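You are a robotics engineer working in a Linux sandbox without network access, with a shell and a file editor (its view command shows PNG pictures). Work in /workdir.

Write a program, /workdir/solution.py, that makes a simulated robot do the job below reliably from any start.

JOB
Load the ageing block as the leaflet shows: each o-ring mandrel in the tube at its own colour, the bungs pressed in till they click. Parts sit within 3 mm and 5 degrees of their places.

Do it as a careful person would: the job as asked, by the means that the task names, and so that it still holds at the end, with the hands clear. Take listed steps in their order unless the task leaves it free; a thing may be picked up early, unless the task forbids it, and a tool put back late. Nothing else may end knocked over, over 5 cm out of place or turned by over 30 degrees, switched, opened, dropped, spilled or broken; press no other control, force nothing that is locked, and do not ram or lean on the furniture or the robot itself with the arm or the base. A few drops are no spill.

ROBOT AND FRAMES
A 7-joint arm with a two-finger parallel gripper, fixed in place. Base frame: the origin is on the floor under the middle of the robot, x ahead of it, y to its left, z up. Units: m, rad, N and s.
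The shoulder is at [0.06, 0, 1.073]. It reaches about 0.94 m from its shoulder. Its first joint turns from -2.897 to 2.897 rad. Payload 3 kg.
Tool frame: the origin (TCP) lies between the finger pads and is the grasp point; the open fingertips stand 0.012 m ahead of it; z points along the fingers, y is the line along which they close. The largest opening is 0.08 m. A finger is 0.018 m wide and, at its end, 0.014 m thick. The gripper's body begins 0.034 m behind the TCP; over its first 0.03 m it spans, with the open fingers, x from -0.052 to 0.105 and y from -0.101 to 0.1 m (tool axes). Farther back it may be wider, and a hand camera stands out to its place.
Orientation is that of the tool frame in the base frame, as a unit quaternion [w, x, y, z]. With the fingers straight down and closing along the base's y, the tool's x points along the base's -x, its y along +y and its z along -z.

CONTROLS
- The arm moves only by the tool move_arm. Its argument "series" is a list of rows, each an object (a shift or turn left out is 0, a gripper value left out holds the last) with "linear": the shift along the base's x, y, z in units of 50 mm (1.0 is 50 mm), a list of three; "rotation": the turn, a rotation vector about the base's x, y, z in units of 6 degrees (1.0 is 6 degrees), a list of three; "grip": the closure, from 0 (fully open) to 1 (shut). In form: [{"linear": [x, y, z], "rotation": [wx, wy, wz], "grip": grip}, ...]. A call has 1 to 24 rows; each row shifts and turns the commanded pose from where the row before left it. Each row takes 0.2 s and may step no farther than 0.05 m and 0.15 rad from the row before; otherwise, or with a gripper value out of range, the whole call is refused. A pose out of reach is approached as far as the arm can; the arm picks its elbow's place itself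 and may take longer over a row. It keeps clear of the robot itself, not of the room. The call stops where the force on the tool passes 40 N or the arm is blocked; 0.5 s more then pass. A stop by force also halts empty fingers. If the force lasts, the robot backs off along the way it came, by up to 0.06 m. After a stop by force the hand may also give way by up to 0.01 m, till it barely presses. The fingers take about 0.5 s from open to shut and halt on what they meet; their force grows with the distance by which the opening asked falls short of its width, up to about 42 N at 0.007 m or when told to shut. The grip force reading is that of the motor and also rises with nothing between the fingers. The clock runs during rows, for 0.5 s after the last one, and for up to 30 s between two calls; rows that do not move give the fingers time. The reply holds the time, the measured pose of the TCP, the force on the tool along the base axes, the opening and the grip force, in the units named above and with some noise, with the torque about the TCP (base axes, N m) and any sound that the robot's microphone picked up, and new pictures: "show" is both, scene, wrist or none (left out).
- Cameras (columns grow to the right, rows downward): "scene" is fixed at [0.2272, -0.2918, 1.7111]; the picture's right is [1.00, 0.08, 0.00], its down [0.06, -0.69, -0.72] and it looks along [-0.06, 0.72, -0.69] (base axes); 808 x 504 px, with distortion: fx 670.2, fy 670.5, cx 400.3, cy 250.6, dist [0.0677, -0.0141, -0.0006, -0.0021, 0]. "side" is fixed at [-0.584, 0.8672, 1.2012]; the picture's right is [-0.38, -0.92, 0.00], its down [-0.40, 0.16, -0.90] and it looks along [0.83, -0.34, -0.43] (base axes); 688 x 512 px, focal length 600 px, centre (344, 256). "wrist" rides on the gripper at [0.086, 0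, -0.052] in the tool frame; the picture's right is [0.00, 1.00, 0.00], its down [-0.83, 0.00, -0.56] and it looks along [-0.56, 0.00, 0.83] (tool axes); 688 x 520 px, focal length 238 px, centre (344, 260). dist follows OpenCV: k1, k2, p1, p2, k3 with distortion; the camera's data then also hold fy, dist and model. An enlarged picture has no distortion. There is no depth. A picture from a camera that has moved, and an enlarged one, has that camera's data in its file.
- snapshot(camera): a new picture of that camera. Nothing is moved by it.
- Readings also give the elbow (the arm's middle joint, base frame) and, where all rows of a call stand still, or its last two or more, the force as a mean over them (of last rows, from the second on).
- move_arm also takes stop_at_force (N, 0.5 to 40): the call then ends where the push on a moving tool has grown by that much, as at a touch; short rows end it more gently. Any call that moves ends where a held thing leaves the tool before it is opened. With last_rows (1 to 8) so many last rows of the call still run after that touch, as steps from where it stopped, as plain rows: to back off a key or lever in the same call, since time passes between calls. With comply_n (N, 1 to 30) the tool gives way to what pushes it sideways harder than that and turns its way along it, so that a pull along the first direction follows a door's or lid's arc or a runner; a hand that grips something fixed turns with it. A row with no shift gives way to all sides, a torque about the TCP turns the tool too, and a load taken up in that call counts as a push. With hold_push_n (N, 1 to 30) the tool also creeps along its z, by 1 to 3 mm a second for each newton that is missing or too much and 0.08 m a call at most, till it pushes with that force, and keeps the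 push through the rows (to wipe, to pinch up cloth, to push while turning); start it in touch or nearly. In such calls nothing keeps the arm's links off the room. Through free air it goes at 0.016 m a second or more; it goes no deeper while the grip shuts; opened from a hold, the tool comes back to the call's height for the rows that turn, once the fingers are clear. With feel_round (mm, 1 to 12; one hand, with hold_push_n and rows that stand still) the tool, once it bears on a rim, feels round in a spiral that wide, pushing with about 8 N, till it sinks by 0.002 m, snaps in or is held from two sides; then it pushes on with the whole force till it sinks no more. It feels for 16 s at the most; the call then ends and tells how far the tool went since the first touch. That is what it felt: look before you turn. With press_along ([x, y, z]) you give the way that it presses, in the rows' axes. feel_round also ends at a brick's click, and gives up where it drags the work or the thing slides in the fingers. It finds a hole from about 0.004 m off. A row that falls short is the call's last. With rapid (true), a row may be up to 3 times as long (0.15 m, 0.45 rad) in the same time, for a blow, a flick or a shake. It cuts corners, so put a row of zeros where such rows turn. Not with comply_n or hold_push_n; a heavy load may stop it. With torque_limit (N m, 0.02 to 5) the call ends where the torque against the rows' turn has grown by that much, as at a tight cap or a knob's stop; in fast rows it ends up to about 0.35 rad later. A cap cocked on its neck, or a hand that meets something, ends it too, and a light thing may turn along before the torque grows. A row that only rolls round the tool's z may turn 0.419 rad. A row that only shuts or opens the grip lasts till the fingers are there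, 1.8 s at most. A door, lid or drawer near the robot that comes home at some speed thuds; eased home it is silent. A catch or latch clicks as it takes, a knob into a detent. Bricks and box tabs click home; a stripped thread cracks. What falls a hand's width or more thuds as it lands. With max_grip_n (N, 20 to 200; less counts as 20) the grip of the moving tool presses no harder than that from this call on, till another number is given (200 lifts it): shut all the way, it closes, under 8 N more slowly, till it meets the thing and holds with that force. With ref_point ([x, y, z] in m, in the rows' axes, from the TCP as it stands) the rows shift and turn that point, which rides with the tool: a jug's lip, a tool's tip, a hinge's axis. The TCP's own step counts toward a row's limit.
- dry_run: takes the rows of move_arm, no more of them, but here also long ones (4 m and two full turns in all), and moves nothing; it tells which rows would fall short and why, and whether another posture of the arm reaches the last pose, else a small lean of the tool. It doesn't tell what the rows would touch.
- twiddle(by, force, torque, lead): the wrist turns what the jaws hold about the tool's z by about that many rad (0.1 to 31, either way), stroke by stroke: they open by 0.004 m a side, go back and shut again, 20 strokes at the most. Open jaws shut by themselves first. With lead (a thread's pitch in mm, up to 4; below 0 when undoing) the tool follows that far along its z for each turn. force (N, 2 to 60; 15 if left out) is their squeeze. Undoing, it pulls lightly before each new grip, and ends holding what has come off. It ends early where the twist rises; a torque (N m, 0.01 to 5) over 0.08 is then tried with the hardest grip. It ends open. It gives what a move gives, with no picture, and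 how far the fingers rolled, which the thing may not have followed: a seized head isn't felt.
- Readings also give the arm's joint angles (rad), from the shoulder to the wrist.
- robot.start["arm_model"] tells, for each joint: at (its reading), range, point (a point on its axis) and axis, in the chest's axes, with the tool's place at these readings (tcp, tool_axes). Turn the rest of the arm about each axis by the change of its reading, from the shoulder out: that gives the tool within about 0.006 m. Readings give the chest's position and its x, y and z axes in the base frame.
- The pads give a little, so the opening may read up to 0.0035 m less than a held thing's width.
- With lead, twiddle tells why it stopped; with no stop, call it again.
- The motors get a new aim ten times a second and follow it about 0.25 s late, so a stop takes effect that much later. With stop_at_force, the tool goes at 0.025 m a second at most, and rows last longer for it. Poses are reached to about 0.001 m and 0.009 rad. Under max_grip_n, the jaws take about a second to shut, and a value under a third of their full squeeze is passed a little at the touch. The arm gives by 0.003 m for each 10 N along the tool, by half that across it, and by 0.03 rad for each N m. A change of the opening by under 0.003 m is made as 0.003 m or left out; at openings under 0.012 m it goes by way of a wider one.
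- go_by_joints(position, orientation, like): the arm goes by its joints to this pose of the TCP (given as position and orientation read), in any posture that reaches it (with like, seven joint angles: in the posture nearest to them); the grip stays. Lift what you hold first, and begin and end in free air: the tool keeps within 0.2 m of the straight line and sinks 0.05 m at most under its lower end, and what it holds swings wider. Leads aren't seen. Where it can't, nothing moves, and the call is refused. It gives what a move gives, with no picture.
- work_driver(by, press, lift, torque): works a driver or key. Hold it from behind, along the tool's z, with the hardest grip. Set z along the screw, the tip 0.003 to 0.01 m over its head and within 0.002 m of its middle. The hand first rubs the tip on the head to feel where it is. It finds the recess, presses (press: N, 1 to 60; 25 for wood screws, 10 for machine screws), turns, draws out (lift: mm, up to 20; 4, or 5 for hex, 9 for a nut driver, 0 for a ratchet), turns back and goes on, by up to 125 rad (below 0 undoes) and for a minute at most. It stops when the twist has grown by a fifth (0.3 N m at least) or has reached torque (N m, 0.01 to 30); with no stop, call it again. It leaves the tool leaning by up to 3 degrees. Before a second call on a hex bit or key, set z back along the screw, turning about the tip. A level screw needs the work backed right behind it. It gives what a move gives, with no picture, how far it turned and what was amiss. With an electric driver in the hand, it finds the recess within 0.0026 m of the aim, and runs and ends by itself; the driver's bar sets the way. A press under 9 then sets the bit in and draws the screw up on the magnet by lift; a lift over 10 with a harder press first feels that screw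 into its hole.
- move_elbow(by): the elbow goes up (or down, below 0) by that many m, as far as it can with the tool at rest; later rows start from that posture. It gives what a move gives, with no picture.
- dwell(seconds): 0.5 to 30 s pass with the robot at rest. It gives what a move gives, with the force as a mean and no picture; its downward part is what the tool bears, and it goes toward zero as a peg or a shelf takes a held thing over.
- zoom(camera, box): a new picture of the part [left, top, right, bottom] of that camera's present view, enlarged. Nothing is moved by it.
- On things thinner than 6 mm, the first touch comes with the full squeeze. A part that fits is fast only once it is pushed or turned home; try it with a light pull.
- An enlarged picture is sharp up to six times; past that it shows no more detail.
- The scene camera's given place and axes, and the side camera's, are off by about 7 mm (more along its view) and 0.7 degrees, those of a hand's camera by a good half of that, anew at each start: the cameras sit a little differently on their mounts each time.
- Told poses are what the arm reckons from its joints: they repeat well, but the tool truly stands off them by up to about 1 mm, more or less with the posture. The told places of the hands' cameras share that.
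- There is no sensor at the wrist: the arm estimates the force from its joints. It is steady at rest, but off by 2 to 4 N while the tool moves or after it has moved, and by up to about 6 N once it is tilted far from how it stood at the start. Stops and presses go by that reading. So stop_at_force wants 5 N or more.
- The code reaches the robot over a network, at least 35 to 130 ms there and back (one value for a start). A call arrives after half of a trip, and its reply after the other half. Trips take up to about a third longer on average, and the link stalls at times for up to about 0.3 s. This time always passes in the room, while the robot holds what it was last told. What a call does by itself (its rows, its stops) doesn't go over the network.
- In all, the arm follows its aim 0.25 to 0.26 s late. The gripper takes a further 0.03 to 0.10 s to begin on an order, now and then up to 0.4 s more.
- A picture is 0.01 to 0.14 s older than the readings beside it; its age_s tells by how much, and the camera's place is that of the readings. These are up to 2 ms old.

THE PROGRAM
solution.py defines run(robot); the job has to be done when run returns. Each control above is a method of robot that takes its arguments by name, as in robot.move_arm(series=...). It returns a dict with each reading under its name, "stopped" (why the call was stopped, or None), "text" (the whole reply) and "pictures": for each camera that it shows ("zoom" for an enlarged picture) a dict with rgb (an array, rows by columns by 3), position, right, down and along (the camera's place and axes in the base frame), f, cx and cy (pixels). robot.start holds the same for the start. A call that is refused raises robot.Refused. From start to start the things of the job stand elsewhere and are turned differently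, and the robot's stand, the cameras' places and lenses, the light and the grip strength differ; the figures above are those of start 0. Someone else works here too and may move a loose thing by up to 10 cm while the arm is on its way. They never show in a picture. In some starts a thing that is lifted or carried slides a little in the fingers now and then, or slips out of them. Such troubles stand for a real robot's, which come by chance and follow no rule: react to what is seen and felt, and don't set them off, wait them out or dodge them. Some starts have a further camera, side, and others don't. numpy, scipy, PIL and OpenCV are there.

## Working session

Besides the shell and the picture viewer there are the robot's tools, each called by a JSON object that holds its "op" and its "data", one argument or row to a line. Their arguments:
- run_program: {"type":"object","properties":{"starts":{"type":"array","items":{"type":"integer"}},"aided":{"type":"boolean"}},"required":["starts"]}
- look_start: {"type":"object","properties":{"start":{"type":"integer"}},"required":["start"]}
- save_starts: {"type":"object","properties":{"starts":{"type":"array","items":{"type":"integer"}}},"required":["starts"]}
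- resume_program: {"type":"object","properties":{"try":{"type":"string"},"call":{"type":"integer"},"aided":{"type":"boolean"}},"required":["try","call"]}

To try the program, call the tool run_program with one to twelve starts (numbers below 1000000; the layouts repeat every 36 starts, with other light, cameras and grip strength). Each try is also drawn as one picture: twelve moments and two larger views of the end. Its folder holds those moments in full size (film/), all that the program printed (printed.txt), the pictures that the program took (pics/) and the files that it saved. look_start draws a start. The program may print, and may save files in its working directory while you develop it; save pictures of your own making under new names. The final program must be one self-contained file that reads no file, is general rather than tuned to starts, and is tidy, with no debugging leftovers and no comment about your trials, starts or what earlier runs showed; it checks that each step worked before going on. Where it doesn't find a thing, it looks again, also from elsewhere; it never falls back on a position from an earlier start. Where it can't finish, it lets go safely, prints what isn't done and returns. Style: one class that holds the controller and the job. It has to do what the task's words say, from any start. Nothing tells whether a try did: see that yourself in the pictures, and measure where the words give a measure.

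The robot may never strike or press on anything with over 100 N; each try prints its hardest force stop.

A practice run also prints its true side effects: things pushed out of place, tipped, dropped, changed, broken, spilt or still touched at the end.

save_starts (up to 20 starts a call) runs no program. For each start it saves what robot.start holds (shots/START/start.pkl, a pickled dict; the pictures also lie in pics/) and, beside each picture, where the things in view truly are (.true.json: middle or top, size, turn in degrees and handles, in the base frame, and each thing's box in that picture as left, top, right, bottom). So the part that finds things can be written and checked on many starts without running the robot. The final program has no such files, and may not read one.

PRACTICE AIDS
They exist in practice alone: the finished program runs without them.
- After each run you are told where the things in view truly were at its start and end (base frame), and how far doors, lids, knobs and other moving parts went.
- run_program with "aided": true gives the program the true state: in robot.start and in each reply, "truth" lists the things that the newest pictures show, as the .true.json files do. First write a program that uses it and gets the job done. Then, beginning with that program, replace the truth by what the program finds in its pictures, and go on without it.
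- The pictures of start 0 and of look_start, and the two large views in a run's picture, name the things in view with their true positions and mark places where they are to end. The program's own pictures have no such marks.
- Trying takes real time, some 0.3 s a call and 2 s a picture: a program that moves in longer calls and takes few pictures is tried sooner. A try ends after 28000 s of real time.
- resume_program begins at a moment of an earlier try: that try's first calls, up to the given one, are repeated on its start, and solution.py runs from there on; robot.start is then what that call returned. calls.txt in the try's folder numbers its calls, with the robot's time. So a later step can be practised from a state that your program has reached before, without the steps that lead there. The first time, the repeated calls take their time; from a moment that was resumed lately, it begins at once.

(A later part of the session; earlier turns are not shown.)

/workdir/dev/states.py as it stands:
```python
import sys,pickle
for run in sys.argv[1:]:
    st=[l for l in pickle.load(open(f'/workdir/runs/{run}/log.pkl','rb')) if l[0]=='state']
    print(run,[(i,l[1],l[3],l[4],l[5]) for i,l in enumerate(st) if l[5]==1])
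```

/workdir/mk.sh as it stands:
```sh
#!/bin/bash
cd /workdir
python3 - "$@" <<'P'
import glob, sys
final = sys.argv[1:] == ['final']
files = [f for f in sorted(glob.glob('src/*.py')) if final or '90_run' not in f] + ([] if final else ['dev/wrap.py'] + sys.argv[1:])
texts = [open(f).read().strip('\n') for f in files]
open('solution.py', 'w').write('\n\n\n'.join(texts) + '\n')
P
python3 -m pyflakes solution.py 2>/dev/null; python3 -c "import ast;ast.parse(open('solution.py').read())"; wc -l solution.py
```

{"op": "resume_program", "data": {
  "try": "079_start257",
  "call": 305
}}

```text
start 257: the program ran to its end; ended at 828 s after 221 calls; force stops 0; side effects: none; picture: runs/086_start257/film.png
truly, at the start (base frame, m): ageing block middle [0.338, 0.579, 0.757], turned -43.0 degrees; ageing tube middle [-0.056, 0.808, 0.772], turned -104.0 degrees; ageing tube middle [0.085, 0.761, 0.776], turned 51.0 degrees; ageing tube middle [0.076, 0.851, 0.776], turned 51.0 degrees; ageing tube middle [0.215, 0.731, 0.772], turned -74.0 degrees; o-ring mandrel middle [0.349, 0.392, 0.762], turned -27.0 degrees; o-ring mandrel middle [0.213, 0.422, 0.762], turned 16.0 degrees; o-ring mandrel middle [0.486, 0.352, 0.762], turned 41.0 degrees; o-ring mandrel middle [0.289, 0.34, 0.762], turned 65.0 degrees; vent pipe middle [0.444, 0.472, 0.766], turned 36.0 degrees; vent pipe middle [0.471, 0.434, 0.766], turned 36.0 degrees; vent pipe middle [0.482, 0.499, 0.766], turned 36.0 degrees; vent pipe middle [0.509, 0.461, 0.766], turned 36.0 degrees; bored bung middle [0.058, 0.5, 0.742], turned -121.0 degrees; bored bung middle [0.151, 0.602, 0.742], turned -62.0 degrees; bored bung middle [0.107, 0.441, 0.742], turned -6.0 degrees
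truly, at the end (base frame, m): ageing block middle [0.338, 0.579, 0.757], turned -43.0 degrees; ageing tube middle [0.364, 0.566, 0.787], turned -89.0 degrees; ageing tube middle [0.323, 0.604, 0.787], turned 175.0 degrees; ageing tube middle [0.407, 0.527, 0.787], turned 153.0 degrees; ageing tube middle [0.281, 0.643, 0.787], turned -29.0 degrees; o-ring mandrel middle [0.28, 0.643, 0.781], turned 24.0 degrees; o-ring mandrel middle [0.324, 0.604, 0.781], turned 133.0 degrees; o-ring mandrel middle [0.364, 0.567, 0.781], turned 58.0 degrees; o-ring mandrel middle [0.407, 0.528, 0.781], turned 145.0 degrees; vent pipe middle [0.365, 0.566, 0.856], turned 128.0 degrees; vent pipe middle [0.324, 0.604, 0.856], turned -18.0 degrees; vent pipe middle [0.406, 0.528, 0.856], turned -25.0 degrees; vent pipe middle [0.28, 0.643, 0.856], turned 92.0 degrees; bored bung middle [0.281, 0.643, 0.83], turned -29.0 degrees; bored bung middle [0.406, 0.527, 0.83], turned 63.0 degrees; bored bung middle [0.323, 0.604, 0.83], turned 175.0 degrees
[0] Setback: no bung is to be seen.
[63] Setback: the pipe slipped out of the fingers.
[103] Setback: the pipe slipped out of the fingers.
loaded 16 clicked 4 calls 219 real 471
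```

```bash
cd /workdir && ./mk.sh final && python3 dev/lint.py && cp solution.py final_v5.py && ./mk.sh
```

```text
2022 solution.py
unused in free_hand {'attempt'}
once: ['__init__']
self undefined set() self unused set()
long [] blank3 0
2166 solution.py
```

{"op": "run_program", "data": {
  "starts": [266,267,268,269,270,271,272,273,274,275,276,277]
}}

```text
start 266: the program ran to its end; ended at 573 s after 404 calls; force stops 0; side effects: none; picture: runs/087_start266/film.png
truly, at the start (base frame, m): ageing block middle [0.283, 0.643, 0.757], turned -43.0 degrees; ageing tube middle [-0.064, 0.659, 0.772], turned -180.0 degrees; ageing tube middle [0.073, 0.632, 0.776], turned 41.0 degrees; ageing tube middle [0.096, 0.846, 0.772], turned -72.0 degrees; ageing tube middle [0.121, 0.674, 0.776], turned 41.0 degrees; o-ring mandrel middle [0.372, 0.465, 0.762], turned 26.0 degrees; o-ring mandrel middle [0.461, 0.321, 0.762], turned -64.0 degrees; o-ring mandrel middle [0.479, 0.367, 0.762], turned -43.0 degrees; o-ring mandrel middle [0.293, 0.316, 0.762], turned 121.0 degrees; vent pipe middle [0.279, 0.401, 0.766], turned 46.0 degrees; vent pipe middle [0.312, 0.369, 0.766], turned 46.0 degrees; vent pipe middle [0.311, 0.434, 0.766], turned 46.0 degrees; vent pipe middle [0.344, 0.402, 0.766], turned 46.0 degrees; bored bung middle [0.136, 0.584, 0.742], turned -131.0 degrees; bored bung middle [0.195, 0.526, 0.742], turned -67.0 degrees; bored bung middle [0.207, 0.413, 0.742], turned 52.0 degrees
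truly, at the end (base frame, m): ageing block middle [0.283, 0.643, 0.757], turned -43.0 degrees; ageing tube middle [0.226, 0.707, 0.787], turned -126.0 degrees; ageing tube middle [0.268, 0.668, 0.787], turned 107.0 degrees; ageing tube middle [0.352, 0.591, 0.787], turned -8.0 degrees; ageing tube middle [0.31, 0.629, 0.787], turned 110.0 degrees; o-ring mandrel middle [0.227, 0.707, 0.781], turned 54.0 degrees; o-ring mandrel middle [0.268, 0.669, 0.781], turned 19.0 degrees; o-ring mandrel middle [0.311, 0.629, 0.781], turned 50.0 degrees; o-ring mandrel middle [0.351, 0.591, 0.781], turned 179.0 degrees; vent pipe middle [0.227, 0.706, 0.856], turned -67.0 degrees; vent pipe middle [0.269, 0.668, 0.856], turned 45.0 degrees; vent pipe middle [0.31, 0.629, 0.856], turned 28.0 degrees; vent pipe middle [0.352, 0.591, 0.856], turned 55.0 degrees; bored bung middle [0.227, 0.707, 0.83], turned -36.0 degrees; bored bung middle [0.268, 0.668, 0.83], turned 107.0 degrees; bored bung middle [0.31, 0.629, 0.83], turned -160.0 degrees

loaded 16 clicked 4 calls 404 real 809

start 267: the program ran to its end; ended at 545 s after 392 calls; force stops 0; side effects: none; picture: runs/087_start267/film.png
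truly, at the start (base frame, m): ageing block middle [0.626, 0.322, 0.757], turned -107.0 degrees; ageing tube middle [0.365, 0.658, 0.772], turned -162.0 degrees; ageing tube middle [0.442, 0.498, 0.776], turned 5.0 degrees; ageing tube middle [0.442, 0.671, 0.772], turned 97.0 degrees; ageing tube middle [0.629, 0.55, 0.772], turned 89.0 degrees; o-ring mandrel middle [0.673, 0.07, 0.762], turned 16.0 degrees; o-ring mandrel middle [0.411, 0.178, 0.762], turned -149.0 degrees; o-ring mandrel middle [0.6, 0.018, 0.762], turned 156.0 degrees; o-ring mandrel middle [0.482, 0.008, 0.762], turned 7.0 degrees; vent pipe middle [0.503, 0.142, 0.766], turned -11.0 degrees; vent pipe middle [0.494, 0.097, 0.766], turned -11.0 degrees; vent pipe middle [0.548, 0.133, 0.766], turned -11.0 degrees; vent pipe middle [0.539, 0.088, 0.766], turned -11.0 degrees; bored bung middle [0.391, 0.424, 0.742], turned -99.0 degrees; bored bung middle [0.459, 0.384, 0.742], turned 105.0 degrees; bored bung middle [0.412, 0.325, 0.742], turned -13.0 degrees
truly, at the end (base frame, m): ageing block middle [0.626, 0.322, 0.757], turned -107.0 degrees; ageing tube middle [0.643, 0.347, 0.787], turned -119.0 degrees; ageing tube middle [0.659, 0.401, 0.787], turned 37.0 degrees; ageing tube middle [0.626, 0.292, 0.787], turned 92.0 degrees; ageing tube middle [0.609, 0.237, 0.787], turned 136.0 degrees; o-ring mandrel middle [0.659, 0.401, 0.781], turned 103.0 degrees; o-ring mandrel middle [0.642, 0.346, 0.781], turned -81.0 degrees; o-ring mandrel middle [0.626, 0.291, 0.781], turned -172.0 degrees; o-ring mandrel middle [0.61, 0.237, 0.781], turned 67.0 degrees; vent pipe middle [0.659, 0.401, 0.856], turned -44.0 degrees; vent pipe middle [0.643, 0.347, 0.856], turned -15.0 degrees;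 vent pipe middle [0.626, 0.292, 0.856], turned -45.0 degrees; vent pipe middle [0.61, 0.237, 0.856], turned -18.0 degrees; bored bung middle [0.659, 0.401, 0.83], turned -53.0 degrees; bored bung middle [0.626, 0.292, 0.83], turned -178.0 degrees; bored bung middle [0.643, 0.347, 0.83], turned 61.0 degrees

loaded 16 clicked 4 calls 392 real 757

start 268: the program ran to its end; ended at 622 s after 421 calls; force stops 0; side effects: none; picture: runs/087_start268/film.png
truly, at the start (base frame, m): ageing block middle [0.631, 0.307, 0.757], turned -82.0 degrees; ageing tube middle [0.38, 0.595, 0.772], turned -58.0 degrees; ageing tube middle [0.448, 0.518, 0.776], turned 0.0 degrees; ageing tube middle [0.546, 0.656, 0.772], turned -89.0 degrees; ageing tube middle [0.571, 0.532, 0.772], turned 98.0 degrees; o-ring mandrel middle [0.417, 0.126, 0.762], turned -53.0 degrees; o-ring mandrel middle [0.474, 0.133, 0.762], turned 52.0 degrees; o-ring mandrel middle [0.595, 0.031, 0.762], turned -133.0 degrees; o-ring mandrel middle [0.516, 0.033, 0.762], turned -17.0 degrees; vent pipe middle [0.572, 0.138, 0.766], turned 10.0 degrees; vent pipe middle [0.579, 0.093, 0.766], turned 10.0 degrees; vent pipe middle [0.617, 0.146, 0.766], turned 10.0 degrees; vent pipe middle [0.625, 0.1, 0.766], turned 10.0 degrees; bored bung middle [0.41, 0.355, 0.742], turned 157.0 degrees; bored bung middle [0.486, 0.341, 0.742], turned 58.0 degrees; bored bung middle [0.492, 0.414, 0.742], turned -161.0 degrees
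truly, at the end (base frame, m): ageing block middle [0.631, 0.307, 0.757], turned -82.0 degrees; ageing tube middle [0.629, 0.393, 0.787], turned -22.0 degrees; ageing tube middle [0.637, 0.337, 0.787], turned -167.0 degrees; ageing tube middle [0.651, 0.223, 0.787], turned -76.0 degrees; ageing tube middle [0.644, 0.28, 0.787], turned 157.0 degrees; o-ring mandrel middle [0.63, 0.393, 0.781], turned 39.0 degrees; o-ring mandrel middle [0.637, 0.336, 0.781], turned -179.0 degrees; o-ring mandrel middle [0.644, 0.28, 0.781], turned -55.0 degrees; o-ring mandrel middle [0.652, 0.224, 0.781], turned -6.0 degrees; vent pipe middle [0.629, 0.394, 0.856], turned -25.0 degrees; vent pipe middle [0.637, 0.337, 0.856], turned 20.0 degrees; vent pipe middle [0.644, 0.28, 0.856], turned -23.0 degrees; vent pipe middle [0.652, 0.223, 0.856], turned 8.0 degrees; bored bung middle [0.644, 0.28, 0.83], turned -113.0 degrees; bored bung middle [0.629, 0.393, 0.83], turned 158.0 degrees; bored bung middle [0.651, 0.223, 0.83], turned -76.0 degrees

loaded 16 clicked 4 calls 421 real 854

start 269: the program ran to its end; ended at 727 s after 464 calls; force stops 0; side effects: none; picture: runs/087_start269/film.png
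truly, at the start (base frame, m): ageing block middle [0.592, -0.168, 0.757], turned -133.0 degrees; ageing tube middle [0.781, 0.165, 0.772], turned 26.0 degrees; ageing tube middle [0.598, 0.145, 0.772], turned -73.0 degrees; ageing tube middle [0.814, 0.052, 0.772], turned 5.0 degrees; ageing tube middle [0.767, -0.023, 0.772], turned 121.0 degrees; o-ring mandrel middle [0.447, -0.236, 0.762], turned -38.0 degrees; o-ring mandrel middle [0.213, -0.227, 0.762], turned -146.0 degrees; o-ring mandrel middle [0.438, -0.29, 0.762], turned -174.0 degrees; o-ring mandrel middle [0.272, -0.212, 0.762], turned 1.0 degrees; vent pipe middle [0.418, -0.124, 0.766], turned -36.0 degrees; vent pipe middle [0.391, -0.161, 0.766], turned -36.0 degrees; vent pipe middle [0.455, -0.151, 0.766], turned -36.0 degrees; vent pipe middle [0.428, -0.188, 0.766], turned -36.0 degrees; bored bung middle [0.526, 0.058, 0.742], turned 68.0 degrees; bored bung middle [0.72, -0.068, 0.742], turned 68.0 degrees; bored bung middle [0.519, -0.089, 0.742], turned -104.0 degrees
truly, at the end (base frame, m): ageing block middle [0.592, -0.168, 0.757], turned -133.0 degrees; ageing tube middle [0.618, -0.154, 0.787], turned 107.0 degrees; ageing tube middle [0.579, -0.195, 0.787], turned 1.0 degrees; ageing tube middle [0.54, -0.237, 0.787], turned 83.0 degrees; ageing tube middle [0.656, -0.112, 0.787], turned 135.0 degrees; o-ring mandrel middle [0.656, -0.111, 0.781], turned -60.0 degrees; o-ring mandrel middle [0.618, -0.153, 0.781], turned -4.0 degrees; o-ring mandrel middle [0.579, -0.195, 0.781], turned -84.0 degrees; o-ring mandrel middle [0.54, -0.236, 0.781], turned 64.0 degrees; vent pipe middle [0.579, -0.195, 0.856], turned -70.0 degrees; vent pipe middle [0.539, -0.237, 0.856], turned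 -38.0 degrees; vent pipe middle [0.656, -0.112, 0.856], turned -70.0 degrees; vent pipe middle [0.618, -0.154, 0.856], turned -38.0 degrees; bored bung middle [0.656, -0.112, 0.83], turned 135.0 degrees; bored bung middle [0.54, -0.237, 0.83], turned 83.0 degrees; bored bung middle [0.579, -0.195, 0.83], turned 1.0 degrees
[37] Setback: the tube slipped out of the fingers.
[91] Setback: the tube slipped out of the fingers.
loaded 16 clicked 4 calls 464 real 949

start 270: the program ran to its end; ended at 774 s after 516 calls; force stops 0; side effects: none; picture: runs/087_start270/film.png
truly, at the start (base frame, m): ageing block middle [0.759, 0.205, 0.757], turned -96.0 degrees; ageing tube middle [0.703, 0.6, 0.772], turned -40.0 degrees; ageing tube middle [0.529, 0.379, 0.772], turned -104.0 degrees; ageing tube middle [0.828, 0.432, 0.772], turned 33.0 degrees; ageing tube middle [0.719, 0.384, 0.772], turned -138.0 degrees; o-ring mandrel middle [0.728, 0.026, 0.762], turned -24.0 degrees; o-ring mandrel middle [0.533, -0.061, 0.762], turned 105.0 degrees; o-ring mandrel middle [0.761, -0.05, 0.762], turned -39.0 degrees; o-ring mandrel middle [0.698, -0.028, 0.762], turned -69.0 degrees; vent pipe middle [0.567, 0.059, 0.766], turned -5.0 degrees; vent pipe middle [0.562, 0.013, 0.766], turned -5.0 degrees; vent pipe middle [0.613, 0.054, 0.766], turned -5.0 degrees; vent pipe middle [0.608, 0.009, 0.766], turned -5.0 degrees; bored bung middle [0.664, 0.298, 0.742], turned -133.0 degrees; bored bung middle [0.52, 0.236, 0.742], turned -157.0 degrees; bored bung middle [0.662, 0.173, 0.742], turned -130.0 degrees
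truly, at the end (base frame, m): ageing block middle [0.759, 0.205, 0.757], turned -96.0 degrees; ageing tube middle [0.764, 0.175, 0.787], turned 79.0 degrees; ageing tube middle [0.771, 0.232, 0.787], turned -56.0 degrees; ageing tube middle [0.759, 0.119, 0.787], turned -150.0 degrees; ageing tube middle [0.777, 0.289, 0.787], turned -118.0 degrees; o-ring mandrel middle [0.778, 0.289, 0.781], turned 3.0 degrees; o-ring mandrel middle [0.77, 0.232, 0.781], turned 166.0 degrees; o-ring mandrel middle [0.763, 0.176, 0.781], turned 13.0 degrees; o-ring mandrel middle [0.759, 0.118, 0.781], turned -174.0 degrees; vent pipe middle [0.777, 0.288, 0.856], turned -35.0 degrees; vent pipe middle [0.771, 0.232, 0.856], turned 3.0 degrees; vent pipe middle [0.765, 0.175, 0.856], turned -35.0 degrees; vent pipe middle [0.76, 0.119, 0.856], turned -7.0 degrees; bored bung middle [0.764, 0.175, 0.83], turned 79.0 degrees; bored bung middle [0.771, 0.232, 0.83], turned -56.0 degrees; bored bung middle [0.777, 0.289, 0.83], turned -28.0 degrees
[189] Setback: the mandrel slipped out of the fingers.
[271] Setback: a bung isn't where it was.
loaded 16 clicked 4 calls 516 real 1005

start 271: the program ran to its end; ended at 1051 s after 619 calls; force stops 0; side effects: none; picture: runs/087_start271/film.png
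truly, at the start (base frame, m): ageing block middle [0.643, 0.391, 0.757], turned -94.0 degrees; ageing tube middle [0.39, 0.62, 0.772], turned -28.0 degrees; ageing tube middle [0.413, 0.475, 0.772], turned -18.0 degrees; ageing tube middle [0.488, 0.699, 0.772], turned -151.0 degrees; ageing tube middle [0.558, 0.49, 0.772], turned 103.0 degrees; o-ring mandrel middle [0.637, 0.221, 0.762], turned -129.0 degrees; o-ring mandrel middle [0.392, 0.094, 0.762], turned -143.0 degrees; o-ring mandrel middle [0.506, 0.126, 0.762], turned 121.0 degrees; o-ring mandrel middle [0.53, 0.048, 0.762], turned 138.0 degrees; vent pipe middle [0.448, 0.244, 0.766], turned -12.0 degrees; vent pipe middle [0.438, 0.199, 0.766], turned -12.0 degrees; vent pipe middle [0.493, 0.235, 0.766], turned -12.0 degrees; vent pipe middle [0.483, 0.19, 0.766], turned -12.0 degrees; bored bung middle [0.349, 0.445, 0.742], turned 36.0 degrees; bored bung middle [0.558, 0.387, 0.742], turned 28.0 degrees; bored bung middle [0.454, 0.359, 0.742], turned 54.0 degrees
truly, at the end (base frame, m): ageing block middle [0.643, 0.391, 0.757], turned -94.0 degrees; ageing tube middle [0.659, 0.475, 0.787], turned 7.0 degrees; ageing tube middle [0.654, 0.419, 0.787], turned 113.0 degrees; ageing tube middle [0.647, 0.304, 0.787], turned -28.0 degrees; ageing tube middle [0.65, 0.362, 0.787], turned -125.0 degrees; o-ring mandrel middle [0.659, 0.476, 0.781], turned -71.0 degrees; o-ring mandrel middle [0.653, 0.419, 0.781], turned 0.0 degrees; o-ring mandrel middle [0.651, 0.362, 0.781], turned -140.0 degrees; o-ring mandrel middle [0.646, 0.304, 0.781], turned -121.0 degrees; vent pipe middle [0.659, 0.475, 0.856], turned 32.0 degrees; vent pipe middle [0.654, 0.418, 0.856], turned -35.0 degrees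; vent pipe middle [0.647, 0.304, 0.856], turned 73.0 degrees; vent pipe middle [0.651, 0.361, 0.856], turned -24.0 degrees; bored bung middle [0.659, 0.475, 0.83], turned 97.0 degrees; bored bung middle [0.65, 0.362, 0.83], turned -125.0 degrees; bored bung middle [0.654, 0.419, 0.83], turned -157.0 degrees
[199] Setback: a tube holder isn't where it was.
[384] Setback: the pipe slipped out of the fingers.
[498] Setback: the fingers didn't close on the pipe.
[555] Setback: the pipe isn't where it was.
loaded 16 clicked 4 calls 619 real 1345

start 272: the program ran to its end; ended at 2279 s after 1108 calls; force stops 0; side effects: none; picture: runs/087_start272/film.png
truly, at the start (base frame, m): ageing block middle [0.184, 0.59, 0.757], turned -44.0 degrees; ageing tube middle [-0.125, 0.799, 0.772], turned 131.0 degrees; ageing tube middle [-0.065, 0.551, 0.772], turned 14.0 degrees; ageing tube middle [0.005, 0.831, 0.772], turned 171.0 degrees; ageing tube middle [0.04, 0.74, 0.772], turned -24.0 degrees; o-ring mandrel middle [0.304, 0.269, 0.762], turned 128.0 degrees; o-ring mandrel middle [0.234, 0.314, 0.762], turned -89.0 degrees; o-ring mandrel middle [0.438, 0.377, 0.762], turned 121.0 degrees; o-ring mandrel middle [0.309, 0.343, 0.762], turned -8.0 degrees; vent pipe middle [0.314, 0.474, 0.766], turned 13.0 degrees; vent pipe middle [0.324, 0.43, 0.766], turned 13.0 degrees; vent pipe middle [0.359, 0.485, 0.766], turned 13.0 degrees; vent pipe middle [0.369, 0.44, 0.766], turned 13.0 degrees; bored bung middle [0.028, 0.547, 0.742], turned -44.0 degrees; bored bung middle [0.09, 0.506, 0.742], turned 173.0 degrees; bored bung middle [0.175, 0.361, 0.742], turned 121.0 degrees
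truly, at the end (base frame, m): ageing block middle [0.184, 0.59, 0.757], turned -44.0 degrees; ageing tube middle [0.21, 0.576, 0.787], turned -74.0 degrees; ageing tube middle [0.169, 0.616, 0.787], turned 41.0 degrees; ageing tube middle [-0.046, 0.819, 0.745], turned 105.0 degrees; ageing tube middle [0.129, 0.656, 0.787], turned 49.0 degrees; o-ring mandrel middle [0.129, 0.655, 0.781], turned -130.0 degrees; o-ring mandrel middle [0.17, 0.616, 0.781], turned 126.0 degrees; o-ring mandrel middle [0.21, 0.576, 0.781], turned 25.0 degrees; o-ring mandrel middle [0.309, 0.343, 0.762], turned -8.0 degrees; vent pipe middle [0.21, 0.577, 0.856], turned 15.0 degrees; vent pipe middle [0.128, 0.656, 0.856], turned 15.0 degrees; vent pipe middle [0.17, 0.616, 0.856], turned 15.0 degrees; vent pipe middle [0.369, 0.44, 0.766], turned 13.0 degrees; bored bung middle [0.169, 0.616, 0.83], turned 41.0 degrees; bored bung middle [0.21, 0.576, 0.83], turned -74.0 degrees; bored bung middle [0.129, 0.656, 0.83], turned -131.0 degrees
[37] Setback: the tube slipped out of the fingers.
[136] Setback: the tube slipped out of the fingers.
[168] Setback: no tube can be reached.
[299] Setback: no tube can be reached.
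[437] Setback: no tube can be reached.
[537] Setback: no tube can be reached.
[626] Setback: no tube can be reached.
[739] Setback: no tube can be reached.
[771] Setback: the mandrel slipped out of the fingers.
[1108] Not done: the green station, from its tube on.
loaded 12 clicked 3 calls 1108 real 2948

start 273: the program ran to its end; ended at 632 s after 424 calls; force stops 0; side effects: none; picture: runs/087_start273/film.png
truly, at the start (base frame, m): ageing block middle [0.528, 0.494, 0.757], turned 140.0 degrees; ageing tube middle [0.183, 0.73, 0.772], turned -44.0 degrees; ageing tube middle [0.216, 0.551, 0.772], turned -7.0 degrees; ageing tube middle [0.257, 0.762, 0.772], turned 11.0 degrees; ageing tube middle [0.435, 0.636, 0.772], turned -117.0 degrees; o-ring mandrel middle [0.584, 0.28, 0.762], turned 32.0 degrees; o-ring mandrel middle [0.494, 0.28, 0.762], turned 38.0 degrees; o-ring mandrel middle [0.707, 0.223, 0.762], turned 146.0 degrees; o-ring mandrel middle [0.608, 0.144, 0.762], turned -87.0 degrees; vent pipe middle [0.639, 0.384, 0.766], turned 42.0 degrees; vent pipe middle [0.67, 0.35, 0.766], turned 42.0 degrees; vent pipe middle [0.673, 0.415, 0.766], turned 42.0 degrees; vent pipe middle [0.704, 0.381, 0.766], turned 42.0 degrees; bored bung middle [0.405, 0.479, 0.742], turned -175.0 degrees; bored bung middle [0.5, 0.39, 0.742], turned 112.0 degrees; bored bung middle [0.39, 0.398, 0.742], turned 34.0 degrees
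truly, at the end (base frame, m): ageing block middle [0.528, 0.494, 0.757], turned 140.0 degrees; ageing tube middle [0.587, 0.432, 0.787], turned -4.0 degrees; ageing tube middle [0.544, 0.469, 0.787], turned -29.0 degrees; ageing tube middle [0.457, 0.542, 0.787], turned 45.0 degrees; ageing tube middle [0.5, 0.506, 0.787], turned -116.0 degrees; o-ring mandrel middle [0.589, 0.432, 0.781], turned 112.0 degrees; o-ring mandrel middle [0.544, 0.468, 0.781], turned 149.0 degrees; o-ring mandrel middle [0.5, 0.507, 0.781], turned -126.0 degrees; o-ring mandrel middle [0.457, 0.542, 0.781], turned -41.0 degrees; vent pipe middle [0.5, 0.506, 0.856], turned 95.0 degrees; vent pipe middle [0.587, 0.432, 0.856], turned 85.0 degrees; vent pipe middle [0.457, 0.543, 0.856], turned 52.0 degrees; vent pipe middle [0.544, 0.469, 0.856], turned 85.0 degrees; bored bung middle [0.457, 0.542, 0.83], turned -45.0 degrees; bored bung middle [0.5, 0.506, 0.83], turned 154.0 degrees; bored bung middle [0.544, 0.469, 0.83], turned 151.0 degrees
[224] Setback: a bung isn't where it was.
loaded 16 clicked 4 calls 424 real 852

start 274: the program ran to its end; ended at 695 s after 458 calls; force stops 0; side effects: none; picture: runs/087_start274/film.png
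truly, at the start (base frame, m): ageing block middle [0.599, 0.424, 0.757], turned -61.0 degrees; ageing tube middle [0.227, 0.531, 0.776], turned 47.0 degrees; ageing tube middle [0.381, 0.437, 0.772], turned 78.0 degrees; ageing tube middle [0.389, 0.692, 0.772], turned 178.0 degrees; ageing tube middle [0.415, 0.355, 0.772], turned -126.0 degrees; o-ring mandrel middle [0.781, 0.313, 0.762], turned 33.0 degrees; o-ring mandrel middle [0.599, 0.094, 0.762], turned -23.0 degrees; o-ring mandrel middle [0.649, 0.215, 0.762], turned 77.0 degrees; o-ring mandrel middle [0.656, 0.069, 0.762], turned -162.0 degrees; vent pipe middle [0.549, 0.26, 0.766], turned 42.0 degrees; vent pipe middle [0.579, 0.226, 0.766], turned 42.0 degrees; vent pipe middle [0.583, 0.291, 0.766], turned 42.0 degrees; vent pipe middle [0.614, 0.256, 0.766], turned 42.0 degrees; bored bung middle [0.306, 0.405, 0.742], turned -39.0 degrees; bored bung middle [0.472, 0.23, 0.742], turned 73.0 degrees; bored bung middle [0.457, 0.311, 0.742], turned -19.0 degrees
truly, at the end (base frame, m): ageing block middle [0.599, 0.424, 0.757], turned -61.0 degrees; ageing tube middle [0.565, 0.503, 0.787], turned -168.0 degrees; ageing tube middle [0.593, 0.453, 0.787], turned -130.0 degrees; ageing tube middle [0.648, 0.353, 0.787], turned 9.0 degrees; ageing tube middle [0.62, 0.403, 0.787], turned -35.0 degrees; o-ring mandrel middle [0.565, 0.504, 0.781], turned -131.0 degrees; o-ring mandrel middle [0.594, 0.453, 0.781], turned 107.0 degrees; o-ring mandrel middle [0.621, 0.402, 0.781], turned 172.0 degrees; o-ring mandrel middle [0.649, 0.354, 0.781], turned 55.0 degrees; vent pipe middle [0.593, 0.454, 0.856], turned 55.0 degrees; vent pipe middle [0.565, 0.503, 0.856], turned 85.0 degrees; vent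 pipe middle [0.648, 0.353, 0.856], turned 34.0 degrees; vent pipe middle [0.62, 0.403, 0.856], turned -13.0 degrees; bored bung middle [0.593, 0.453, 0.83], turned 140.0 degrees; bored bung middle [0.565, 0.503, 0.83], turned -78.0 degrees; bored bung middle [0.648, 0.353, 0.83], turned -171.0 degrees
[350] Setback: the pipe slipped out of the fingers.
loaded 16 clicked 4 calls 458 real 932

start 275: the program ran to its end; ended at 658 s after 437 calls; force stops 0; side effects: none; picture: runs/087_start275/film.png
truly, at the start (base frame, m): ageing block middle [0.52, 0.381, 0.757], turned 72.0 degrees; ageing tube middle [0.426, 0.663, 0.772], turned -59.0 degrees; ageing tube middle [0.428, 0.563, 0.772], turned -101.0 degrees; ageing tube middle [0.467, 0.782, 0.772], turned -20.0 degrees; ageing tube middle [0.57, 0.597, 0.776], turned 13.0 degrees; o-ring mandrel middle [0.575, 0.105, 0.762], turned 38.0 degrees; o-ring mandrel middle [0.392, 0.186, 0.762], turned -60.0 degrees; o-ring mandrel middle [0.441, 0.144, 0.762], turned 12.0 degrees; o-ring mandrel middle [0.404, 0.061, 0.762], turned 156.0 degrees; vent pipe middle [0.501, 0.218, 0.766], turned -2.0 degrees; vent pipe middle [0.5, 0.172, 0.766], turned -2.0 degrees; vent pipe middle [0.547, 0.216, 0.766], turned -2.0 degrees; vent pipe middle [0.546, 0.17, 0.766], turned -2.0 degrees; bored bung middle [0.384, 0.499, 0.742], turned -133.0 degrees; bored bung middle [0.387, 0.439, 0.742], turned 15.0 degrees; bored bung middle [0.399, 0.356, 0.742], turned 49.0 degrees
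truly, at the end (base frame, m): ageing block middle [0.52, 0.381, 0.757], turned 72.0 degrees; ageing tube middle [0.502, 0.357, 0.787], turned 91.0 degrees; ageing tube middle [0.485, 0.302, 0.787], turned -144.0 degrees; ageing tube middle [0.537, 0.465, 0.787], turned -27.0 degrees; ageing tube middle [0.52, 0.41, 0.787], turned 2.0 degrees; o-ring mandrel middle [0.485, 0.303, 0.781], turned 25.0 degrees; o-ring mandrel middle [0.501, 0.358, 0.781], turned 102.0 degrees; o-ring mandrel middle [0.52, 0.411, 0.781], turned -26.0 degrees; o-ring mandrel middle [0.537, 0.464, 0.781], turned -103.0 degrees; vent pipe middle [0.537, 0.465, 0.856], turned -50.0 degrees; vent pipe middle [0.485, 0.302, 0.856], turned -45.0 degrees; vent pipe middle [0.52, 0.411, 0.856], turned -13.0 degrees; vent pipe middle [0.502, 0.356, 0.856], turned -77.0 degrees; bored bung middle [0.502, 0.357, 0.83], turned 1.0 degrees; bored bung middle [0.52, 0.41, 0.83], turned 92.0 degrees; bored bung middle [0.537, 0.465, 0.83], turned 153.0 degrees
[295] Setback: a tube holder isn't where it was.
loaded 16 clicked 4 calls 437 real 872

start 276: the program ran to its end; ended at 590 s after 415 calls; force stops 0; side effects: none; picture: runs/087_start276/film.png
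truly, at the start (base frame, m): ageing block middle [0.611, 0.179, 0.757], turned -70.0 degrees; ageing tube middle [0.42, 0.494, 0.772], turned -149.0 degrees; ageing tube middle [0.389, 0.352, 0.772], turned 83.0 degrees; ageing tube middle [0.669, 0.372, 0.772], turned -142.0 degrees; ageing tube middle [0.584, 0.337, 0.772], turned -2.0 degrees; o-ring mandrel middle [0.574, -0.108, 0.762], turned -1.0 degrees; o-ring mandrel middle [0.368, -0.044, 0.762], turned 11.0 degrees; o-ring mandrel middle [0.487, -0.146, 0.762], turned -37.0 degrees; o-ring mandrel middle [0.373, -0.114, 0.762], turned -158.0 degrees; vent pipe middle [0.438, 0.029, 0.766], turned -18.0 degrees; vent pipe middle [0.424, -0.015, 0.766], turned -18.0 degrees; vent pipe middle [0.482, 0.015, 0.766], turned -18.0 degrees; vent pipe middle [0.468, -0.029, 0.766], turned -18.0 degrees; bored bung middle [0.449, 0.199, 0.742], turned -10.0 degrees; bored bung middle [0.465, 0.282, 0.742], turned -152.0 degrees; bored bung middle [0.465, 0.095, 0.742], turned -84.0 degrees
truly, at the end (base frame, m): ageing block middle [0.611, 0.179, 0.757], turned -70.0 degrees; ageing tube middle [0.63, 0.155, 0.787], turned -162.0 degrees; ageing tube middle [0.611, 0.209, 0.787], turned -121.0 degrees; ageing tube middle [0.591, 0.263, 0.787], turned -72.0 degrees; ageing tube middle [0.648, 0.101, 0.787], turned 42.0 degrees; o-ring mandrel middle [0.59, 0.262, 0.781], turned 111.0 degrees; o-ring mandrel middle [0.611, 0.209, 0.781], turned -166.0 degrees; o-ring mandrel middle [0.629, 0.155, 0.781], turned 66.0 degrees; o-ring mandrel middle [0.648, 0.101, 0.781], turned -106.0 degrees; vent pipe middle [0.591, 0.263, 0.856], turned -10.0 degrees; vent pipe middle [0.611, 0.209, 0.856], turned 5.0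 degrees; vent pipe middle [0.63, 0.155, 0.856], turned -22.0 degrees; vent pipe middle [0.648, 0.101, 0.856], turned -5.0 degrees; bored bung middle [0.591, 0.263, 0.83], turned 108.0 degrees; bored bung middle [0.611, 0.209, 0.83], turned -31.0 degrees; bored bung middle [0.648, 0.101, 0.83], turned 42.0 degrees

loaded 16 clicked 4 calls 415 real 813

start 277: the program ran to its end; ended at 667 s after 442 calls; force stops 0; side effects: none; picture: runs/087_start277/film.png
truly, at the start (base frame, m): ageing block middle [0.523, 0.496, 0.757], turned -47.0 degrees; ageing tube middle [0.158, 0.647, 0.772], turned -160.0 degrees; ageing tube middle [0.253, 0.525, 0.772], turned -179.0 degrees; ageing tube middle [0.284, 0.737, 0.772], turned -62.0 degrees; ageing tube middle [0.361, 0.598, 0.776], turned 31.0 degrees; o-ring mandrel middle [0.595, 0.248, 0.762], turned -88.0 degrees; o-ring mandrel middle [0.551, 0.223, 0.762], turned -48.0 degrees; o-ring mandrel middle [0.804, 0.298, 0.762], turned 12.0 degrees; o-ring mandrel middle [0.614, 0.138, 0.762], turned 45.0 degrees; vent pipe middle [0.669, 0.346, 0.766], turned 32.0 degrees; vent pipe middle [0.694, 0.307, 0.766], turned 32.0 degrees; vent pipe middle [0.709, 0.37, 0.766], turned 32.0 degrees; vent pipe middle [0.733, 0.331, 0.766], turned 32.0 degrees; bored bung middle [0.344, 0.484, 0.742], turned -147.0 degrees; bored bung middle [0.435, 0.437, 0.742], turned 70.0 degrees; bored bung middle [0.507, 0.258, 0.742], turned 53.0 degrees
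truly, at the end (base frame, m): ageing block middle [0.523, 0.496, 0.757], turned -47.0 degrees; ageing tube middle [0.51, 0.523, 0.787], turned 150.0 degrees; ageing tube middle [0.471, 0.564, 0.787], turned -107.0 degrees; ageing tube middle [0.588, 0.44, 0.787], turned -37.0 degrees; ageing tube middle [0.549, 0.481, 0.787], turned 18.0 degrees; o-ring mandrel middle [0.47, 0.564, 0.781], turned 15.0 degrees; o-ring mandrel middle [0.509, 0.523, 0.781], turned 11.0 degrees; o-ring mandrel middle [0.548, 0.482, 0.781], turned -39.0 degrees; o-ring mandrel middle [0.588, 0.44, 0.781], turned 82.0 degrees; vent pipe middle [0.51, 0.523, 0.856], turned 68.0 degrees; vent pipe middle [0.471, 0.564, 0.856], turned 95.0 degrees; vent pipe middle [0.548, 0.481, 0.856], turned -2.0 degrees; vent pipe middle [0.588, 0.44, 0.856], turned 43.0 degrees; bored bung middle [0.471, 0.564, 0.83], turned -107.0 degrees; bored bung middle [0.549, 0.481, 0.83], turned 108.0 degrees; bored bung middle [0.588, 0.44, 0.83], turned 53.0 degrees
[207] Setback: the bung slipped out of the fingers.
loaded 16 clicked 4 calls 442 real 882
```

```bash
cd /workdir; python3 dev/states.py 087_start272; grep -v "^   \(block\|held\|elbow\)" runs/087_start272/detail.txt | sed -n 1,75p | cut -c1-170
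```

```text
087_start272 [(1, 37, 'tube', 0, 1), (5, 136, 'tube', 3, 1), (13, 771, 'mandrel', 1, 1)]
bench ['tube', 'pipe'] bun:0.89 bun:0.88 bun:0.88 bun:0.87 pip:0.76 red:0.72 bla:0.71 blu:0.70 gre:0.68 pip:0.67 tub:0.63 pip:0.63 tub:0.59 tub:0.58 pip:0.58 tub:0.56 cal
tube 0 tilt 0 call 27 t 49.8: at [ 39. 740. 731.] turn -2 lean 0 hold [ 0.  0. 76.] open 46 plan s 5.4
   tube#30 0.54 dfoot [ 0.6 -0.2 -0.1] dtop [ 0.6 -0.2 -0.1]
   tube#34 0.55 dfoot [ 0.1  0.6 -0.1] dtop [ 0.2  0.6 -0.1]
   STOP 37 stopped in row 4: the held thing left the tool; the commanded pose is now the measured one
!! Setback: the tube slipped out of the fingers.
   tube#40 0.03 dfoot [-0.1  2.5 -2. ] dtop [-0.1  2.5 -2. ]
   not seated tube 0
   tube#44 0.08 dfoot [ 2.7 -2.3 -2.1] dtop [ 2.7 -2.3 -2.1]
   not seated tube 0
   tube#48 0.02 dfoot [-2.5 -2.3 -2. ] dtop [-2.5 -2.3 -2. ]
   not seated tube 0
   askew tube 0.09 foot-entry [ 11.   -2.1 -37.7] tilt 22 middle [123.4 652.2 787.3] s 26.0
bench ['tube', 'pipe'] bun:0.89 bun:0.89 bun:0.88 bun:0.88 pip:0.77 bla:0.75 red:0.72 blu:0.70 gre:0.69 pip:0.69 tub:0.63 pip:0.62 tub:0.60 tub:0.57 pip:0.57 tub:0.55 cal
tube 0 tilt 0 call 63 t 127.8: at [ 36. 742. 731.] turn -2 lean 0 hold [ 0.  0. 76.] open 46 plan s 3.7
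   tube#66 0.53 dfoot [ 1. -0. -0.] dtop [ 1. -0. -0.]
   tube#70 0.53 dfoot [ 0.1  0.3 -0.1] dtop [ 0.1  0.3 -0.1]
   in: turn -24 foot-seat [ 0.6  0.8 -0.8] w 0.029
   tube#82 0.60 dfoot [ 0.5  0.6 -0.8] dtop [ 0.5  0.6 -0.8]
tube 1 tilt 0 call 83 t 163.0: at [-66. 551. 731.] turn -3 lean 0 hold [ 0.  0. 76.] open 46 plan s 0.5
   tube#86 0.44 dfoot [ 0.3  0.5 -0.1] dtop [ 0.3  0.5 -0.1]
   tube#90 0.50 dfoot [ 0.1  0.1 -0. ] dtop [ 0.1  0.  -0. ]
   in: turn 10 foot-seat [0.5 0.  0. ] w 0.0299
   tube#102 0.58 dfoot [ 0.4  0.7 -0.9] dtop [ 0.4  0.7 -0.9]
tube 2 tilt 0 call 103 t 189.8: at [-126.  800.  731.] turn -3 lean 12 hold [ 0.  0. 78.] open 46 plan s 0.9
   tube#106 0.57 dfoot [ 0.6 -0.7 -0.1] dtop [ 0.6 -0.7 -0.1]
   tube#110 0.60 dfoot [-0.2  0.3  0.1] dtop [-0.2  0.3  0.1]
   in: turn 15 foot-seat [ 0.3  0.7 -0.2] w 0.0299
   tube#123 0.58 dfoot [ 0.5  0.9 -0.7] dtop [ 0.5  0.9 -0.7]
tube 3 tilt 0 call 124 t 219.7: at [  5. 832. 731.] turn -4 lean 24 hold [ 0.  0. 79.] open 46 plan s 0.4
   tube#127 0.59 dfoot [ 0.2 -0.5 -0.2] dtop [ 0.2 -0.5 -0.2]
   tube#133 0.57 dfoot [0.3 0.2 0. ] dtop [0.3 0.2 0. ]
   STOP 136 stopped in row 4: the held thing left the tool; the commanded pose is now the measured one
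!! Setback: the tube slipped out of the fingers.
   tube#139 0.02 dfoot [-2.4 -2.5 -2. ] dtop [-2.4 -2.5 -2. ]
   not seated tube 3
   tube#142 0.06 dfoot [ 1.6 -1.6 -2. ] dtop [ 1.6 -1.6 -2. ]
   not seated tube 3
   tube#147 0.03 dfoot [-1.8 -2.4 -0.1] dtop [-1.8 -2.4 -0.1]
   not seated tube 3
   askew tube 0.05 foot-entry [ 14.9  -1.5 -29.4] tilt 28 middle [245.5 535.  793.7] s 24.2
bench ['tube', 'pipe'] bun:0.90 bun:0.88 bun:0.88 bun:0.88 pip:0.79 bla:0.74 blu:0.72 red:0.71 pip:0.69 gre:0.68 pip:0.61 pip:0.60 call 160
   lead tube 0.53 [-46.4 819.7 745.6] tilt 90 yaw -166
   lead tube 0.39 [-32.9 822.7 745.6] tilt 90 yaw 14
   lead tube 0.09 [-53.9 818.2 773.1] tilt 180 yaw 10
   lead tube 0.09 [-56.9 789.7 773.1] tilt 0 yaw 0
inspect [  5.  830.6 730.6] missing [('tube', None)]
   found tube None 0.51 [-46.3 819.2 745. ] tilt 90 yaw -165
   -> True calls 160 168 s 14
!! Setback: no tube can be reached.
   tube#171 0.02 dfoot [-2.4 -2.6 -2. ] dtop [-2.4 -2.6 -2. ]
   not seated tube 3
   tube#174 0.06 dfoot [ 1.4 -1.4 -2. ] dtop [ 1.4 -1.4 -2. ]
   not seated tube 3
   tube#178 0.03 dfoot [-1.8 -2.5 -0.1] dtop [-1.8 -2.5 -0.1]
   not seated tube 3
   askew tube 0.05 foot-entry [ 11.9   1.5 -28.4] tilt 27 middle [243.7 536.2 795.2] s 24.4
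bench ['tube', 'pipe'] bun:0.90 bun:0.89 bun:0.88 bun:0.88 blu:0.74 gre:0.71 bla:0.71 red:0.70 pip:0.67 pip:0.65 pip:0.62 pip:0.60 tub~:0.55 call 193
   lead tube 0.17 [258.2 164.5 745.6] tilt 90 yaw -44
   lead tube 0.13 [249.2 172.  745.6] tilt 90 yaw 136
   lead tube 0.08 [-58.3 790.  773.1] tilt 0 yaw 0
   lead tube 0.06 [241.7 161.5 773.1] tilt 180 yaw 140
inspect [  5.  830.6 730.6] missing [('tube', None)]
   -> False calls 193 201 s 15
inspect [258.2 164.5 730.6] missing [('tube', None)]
   -> False calls 201 212 s 13
inspect [-58.3 790.  730.6] missing [('tube', None)]
   askew tube 0.06 foot-entry [ -3.4   6.6 -34.5] tilt 11 middle [-50.7 701.6 759.9] s 24.4
   -> False calls 212 222 s 38
inspect [-20.8 832.  730.6] missing [('tube', None)]
   -> False calls 222 230 s 19
inspect [260.  683.4 730.6] missing [('tube', None)]
   -> False calls 230 238 s 11
inspect [-250.   683.4  730.6] missing [('tube', None)]
   -> False calls 238 250 s 13
```

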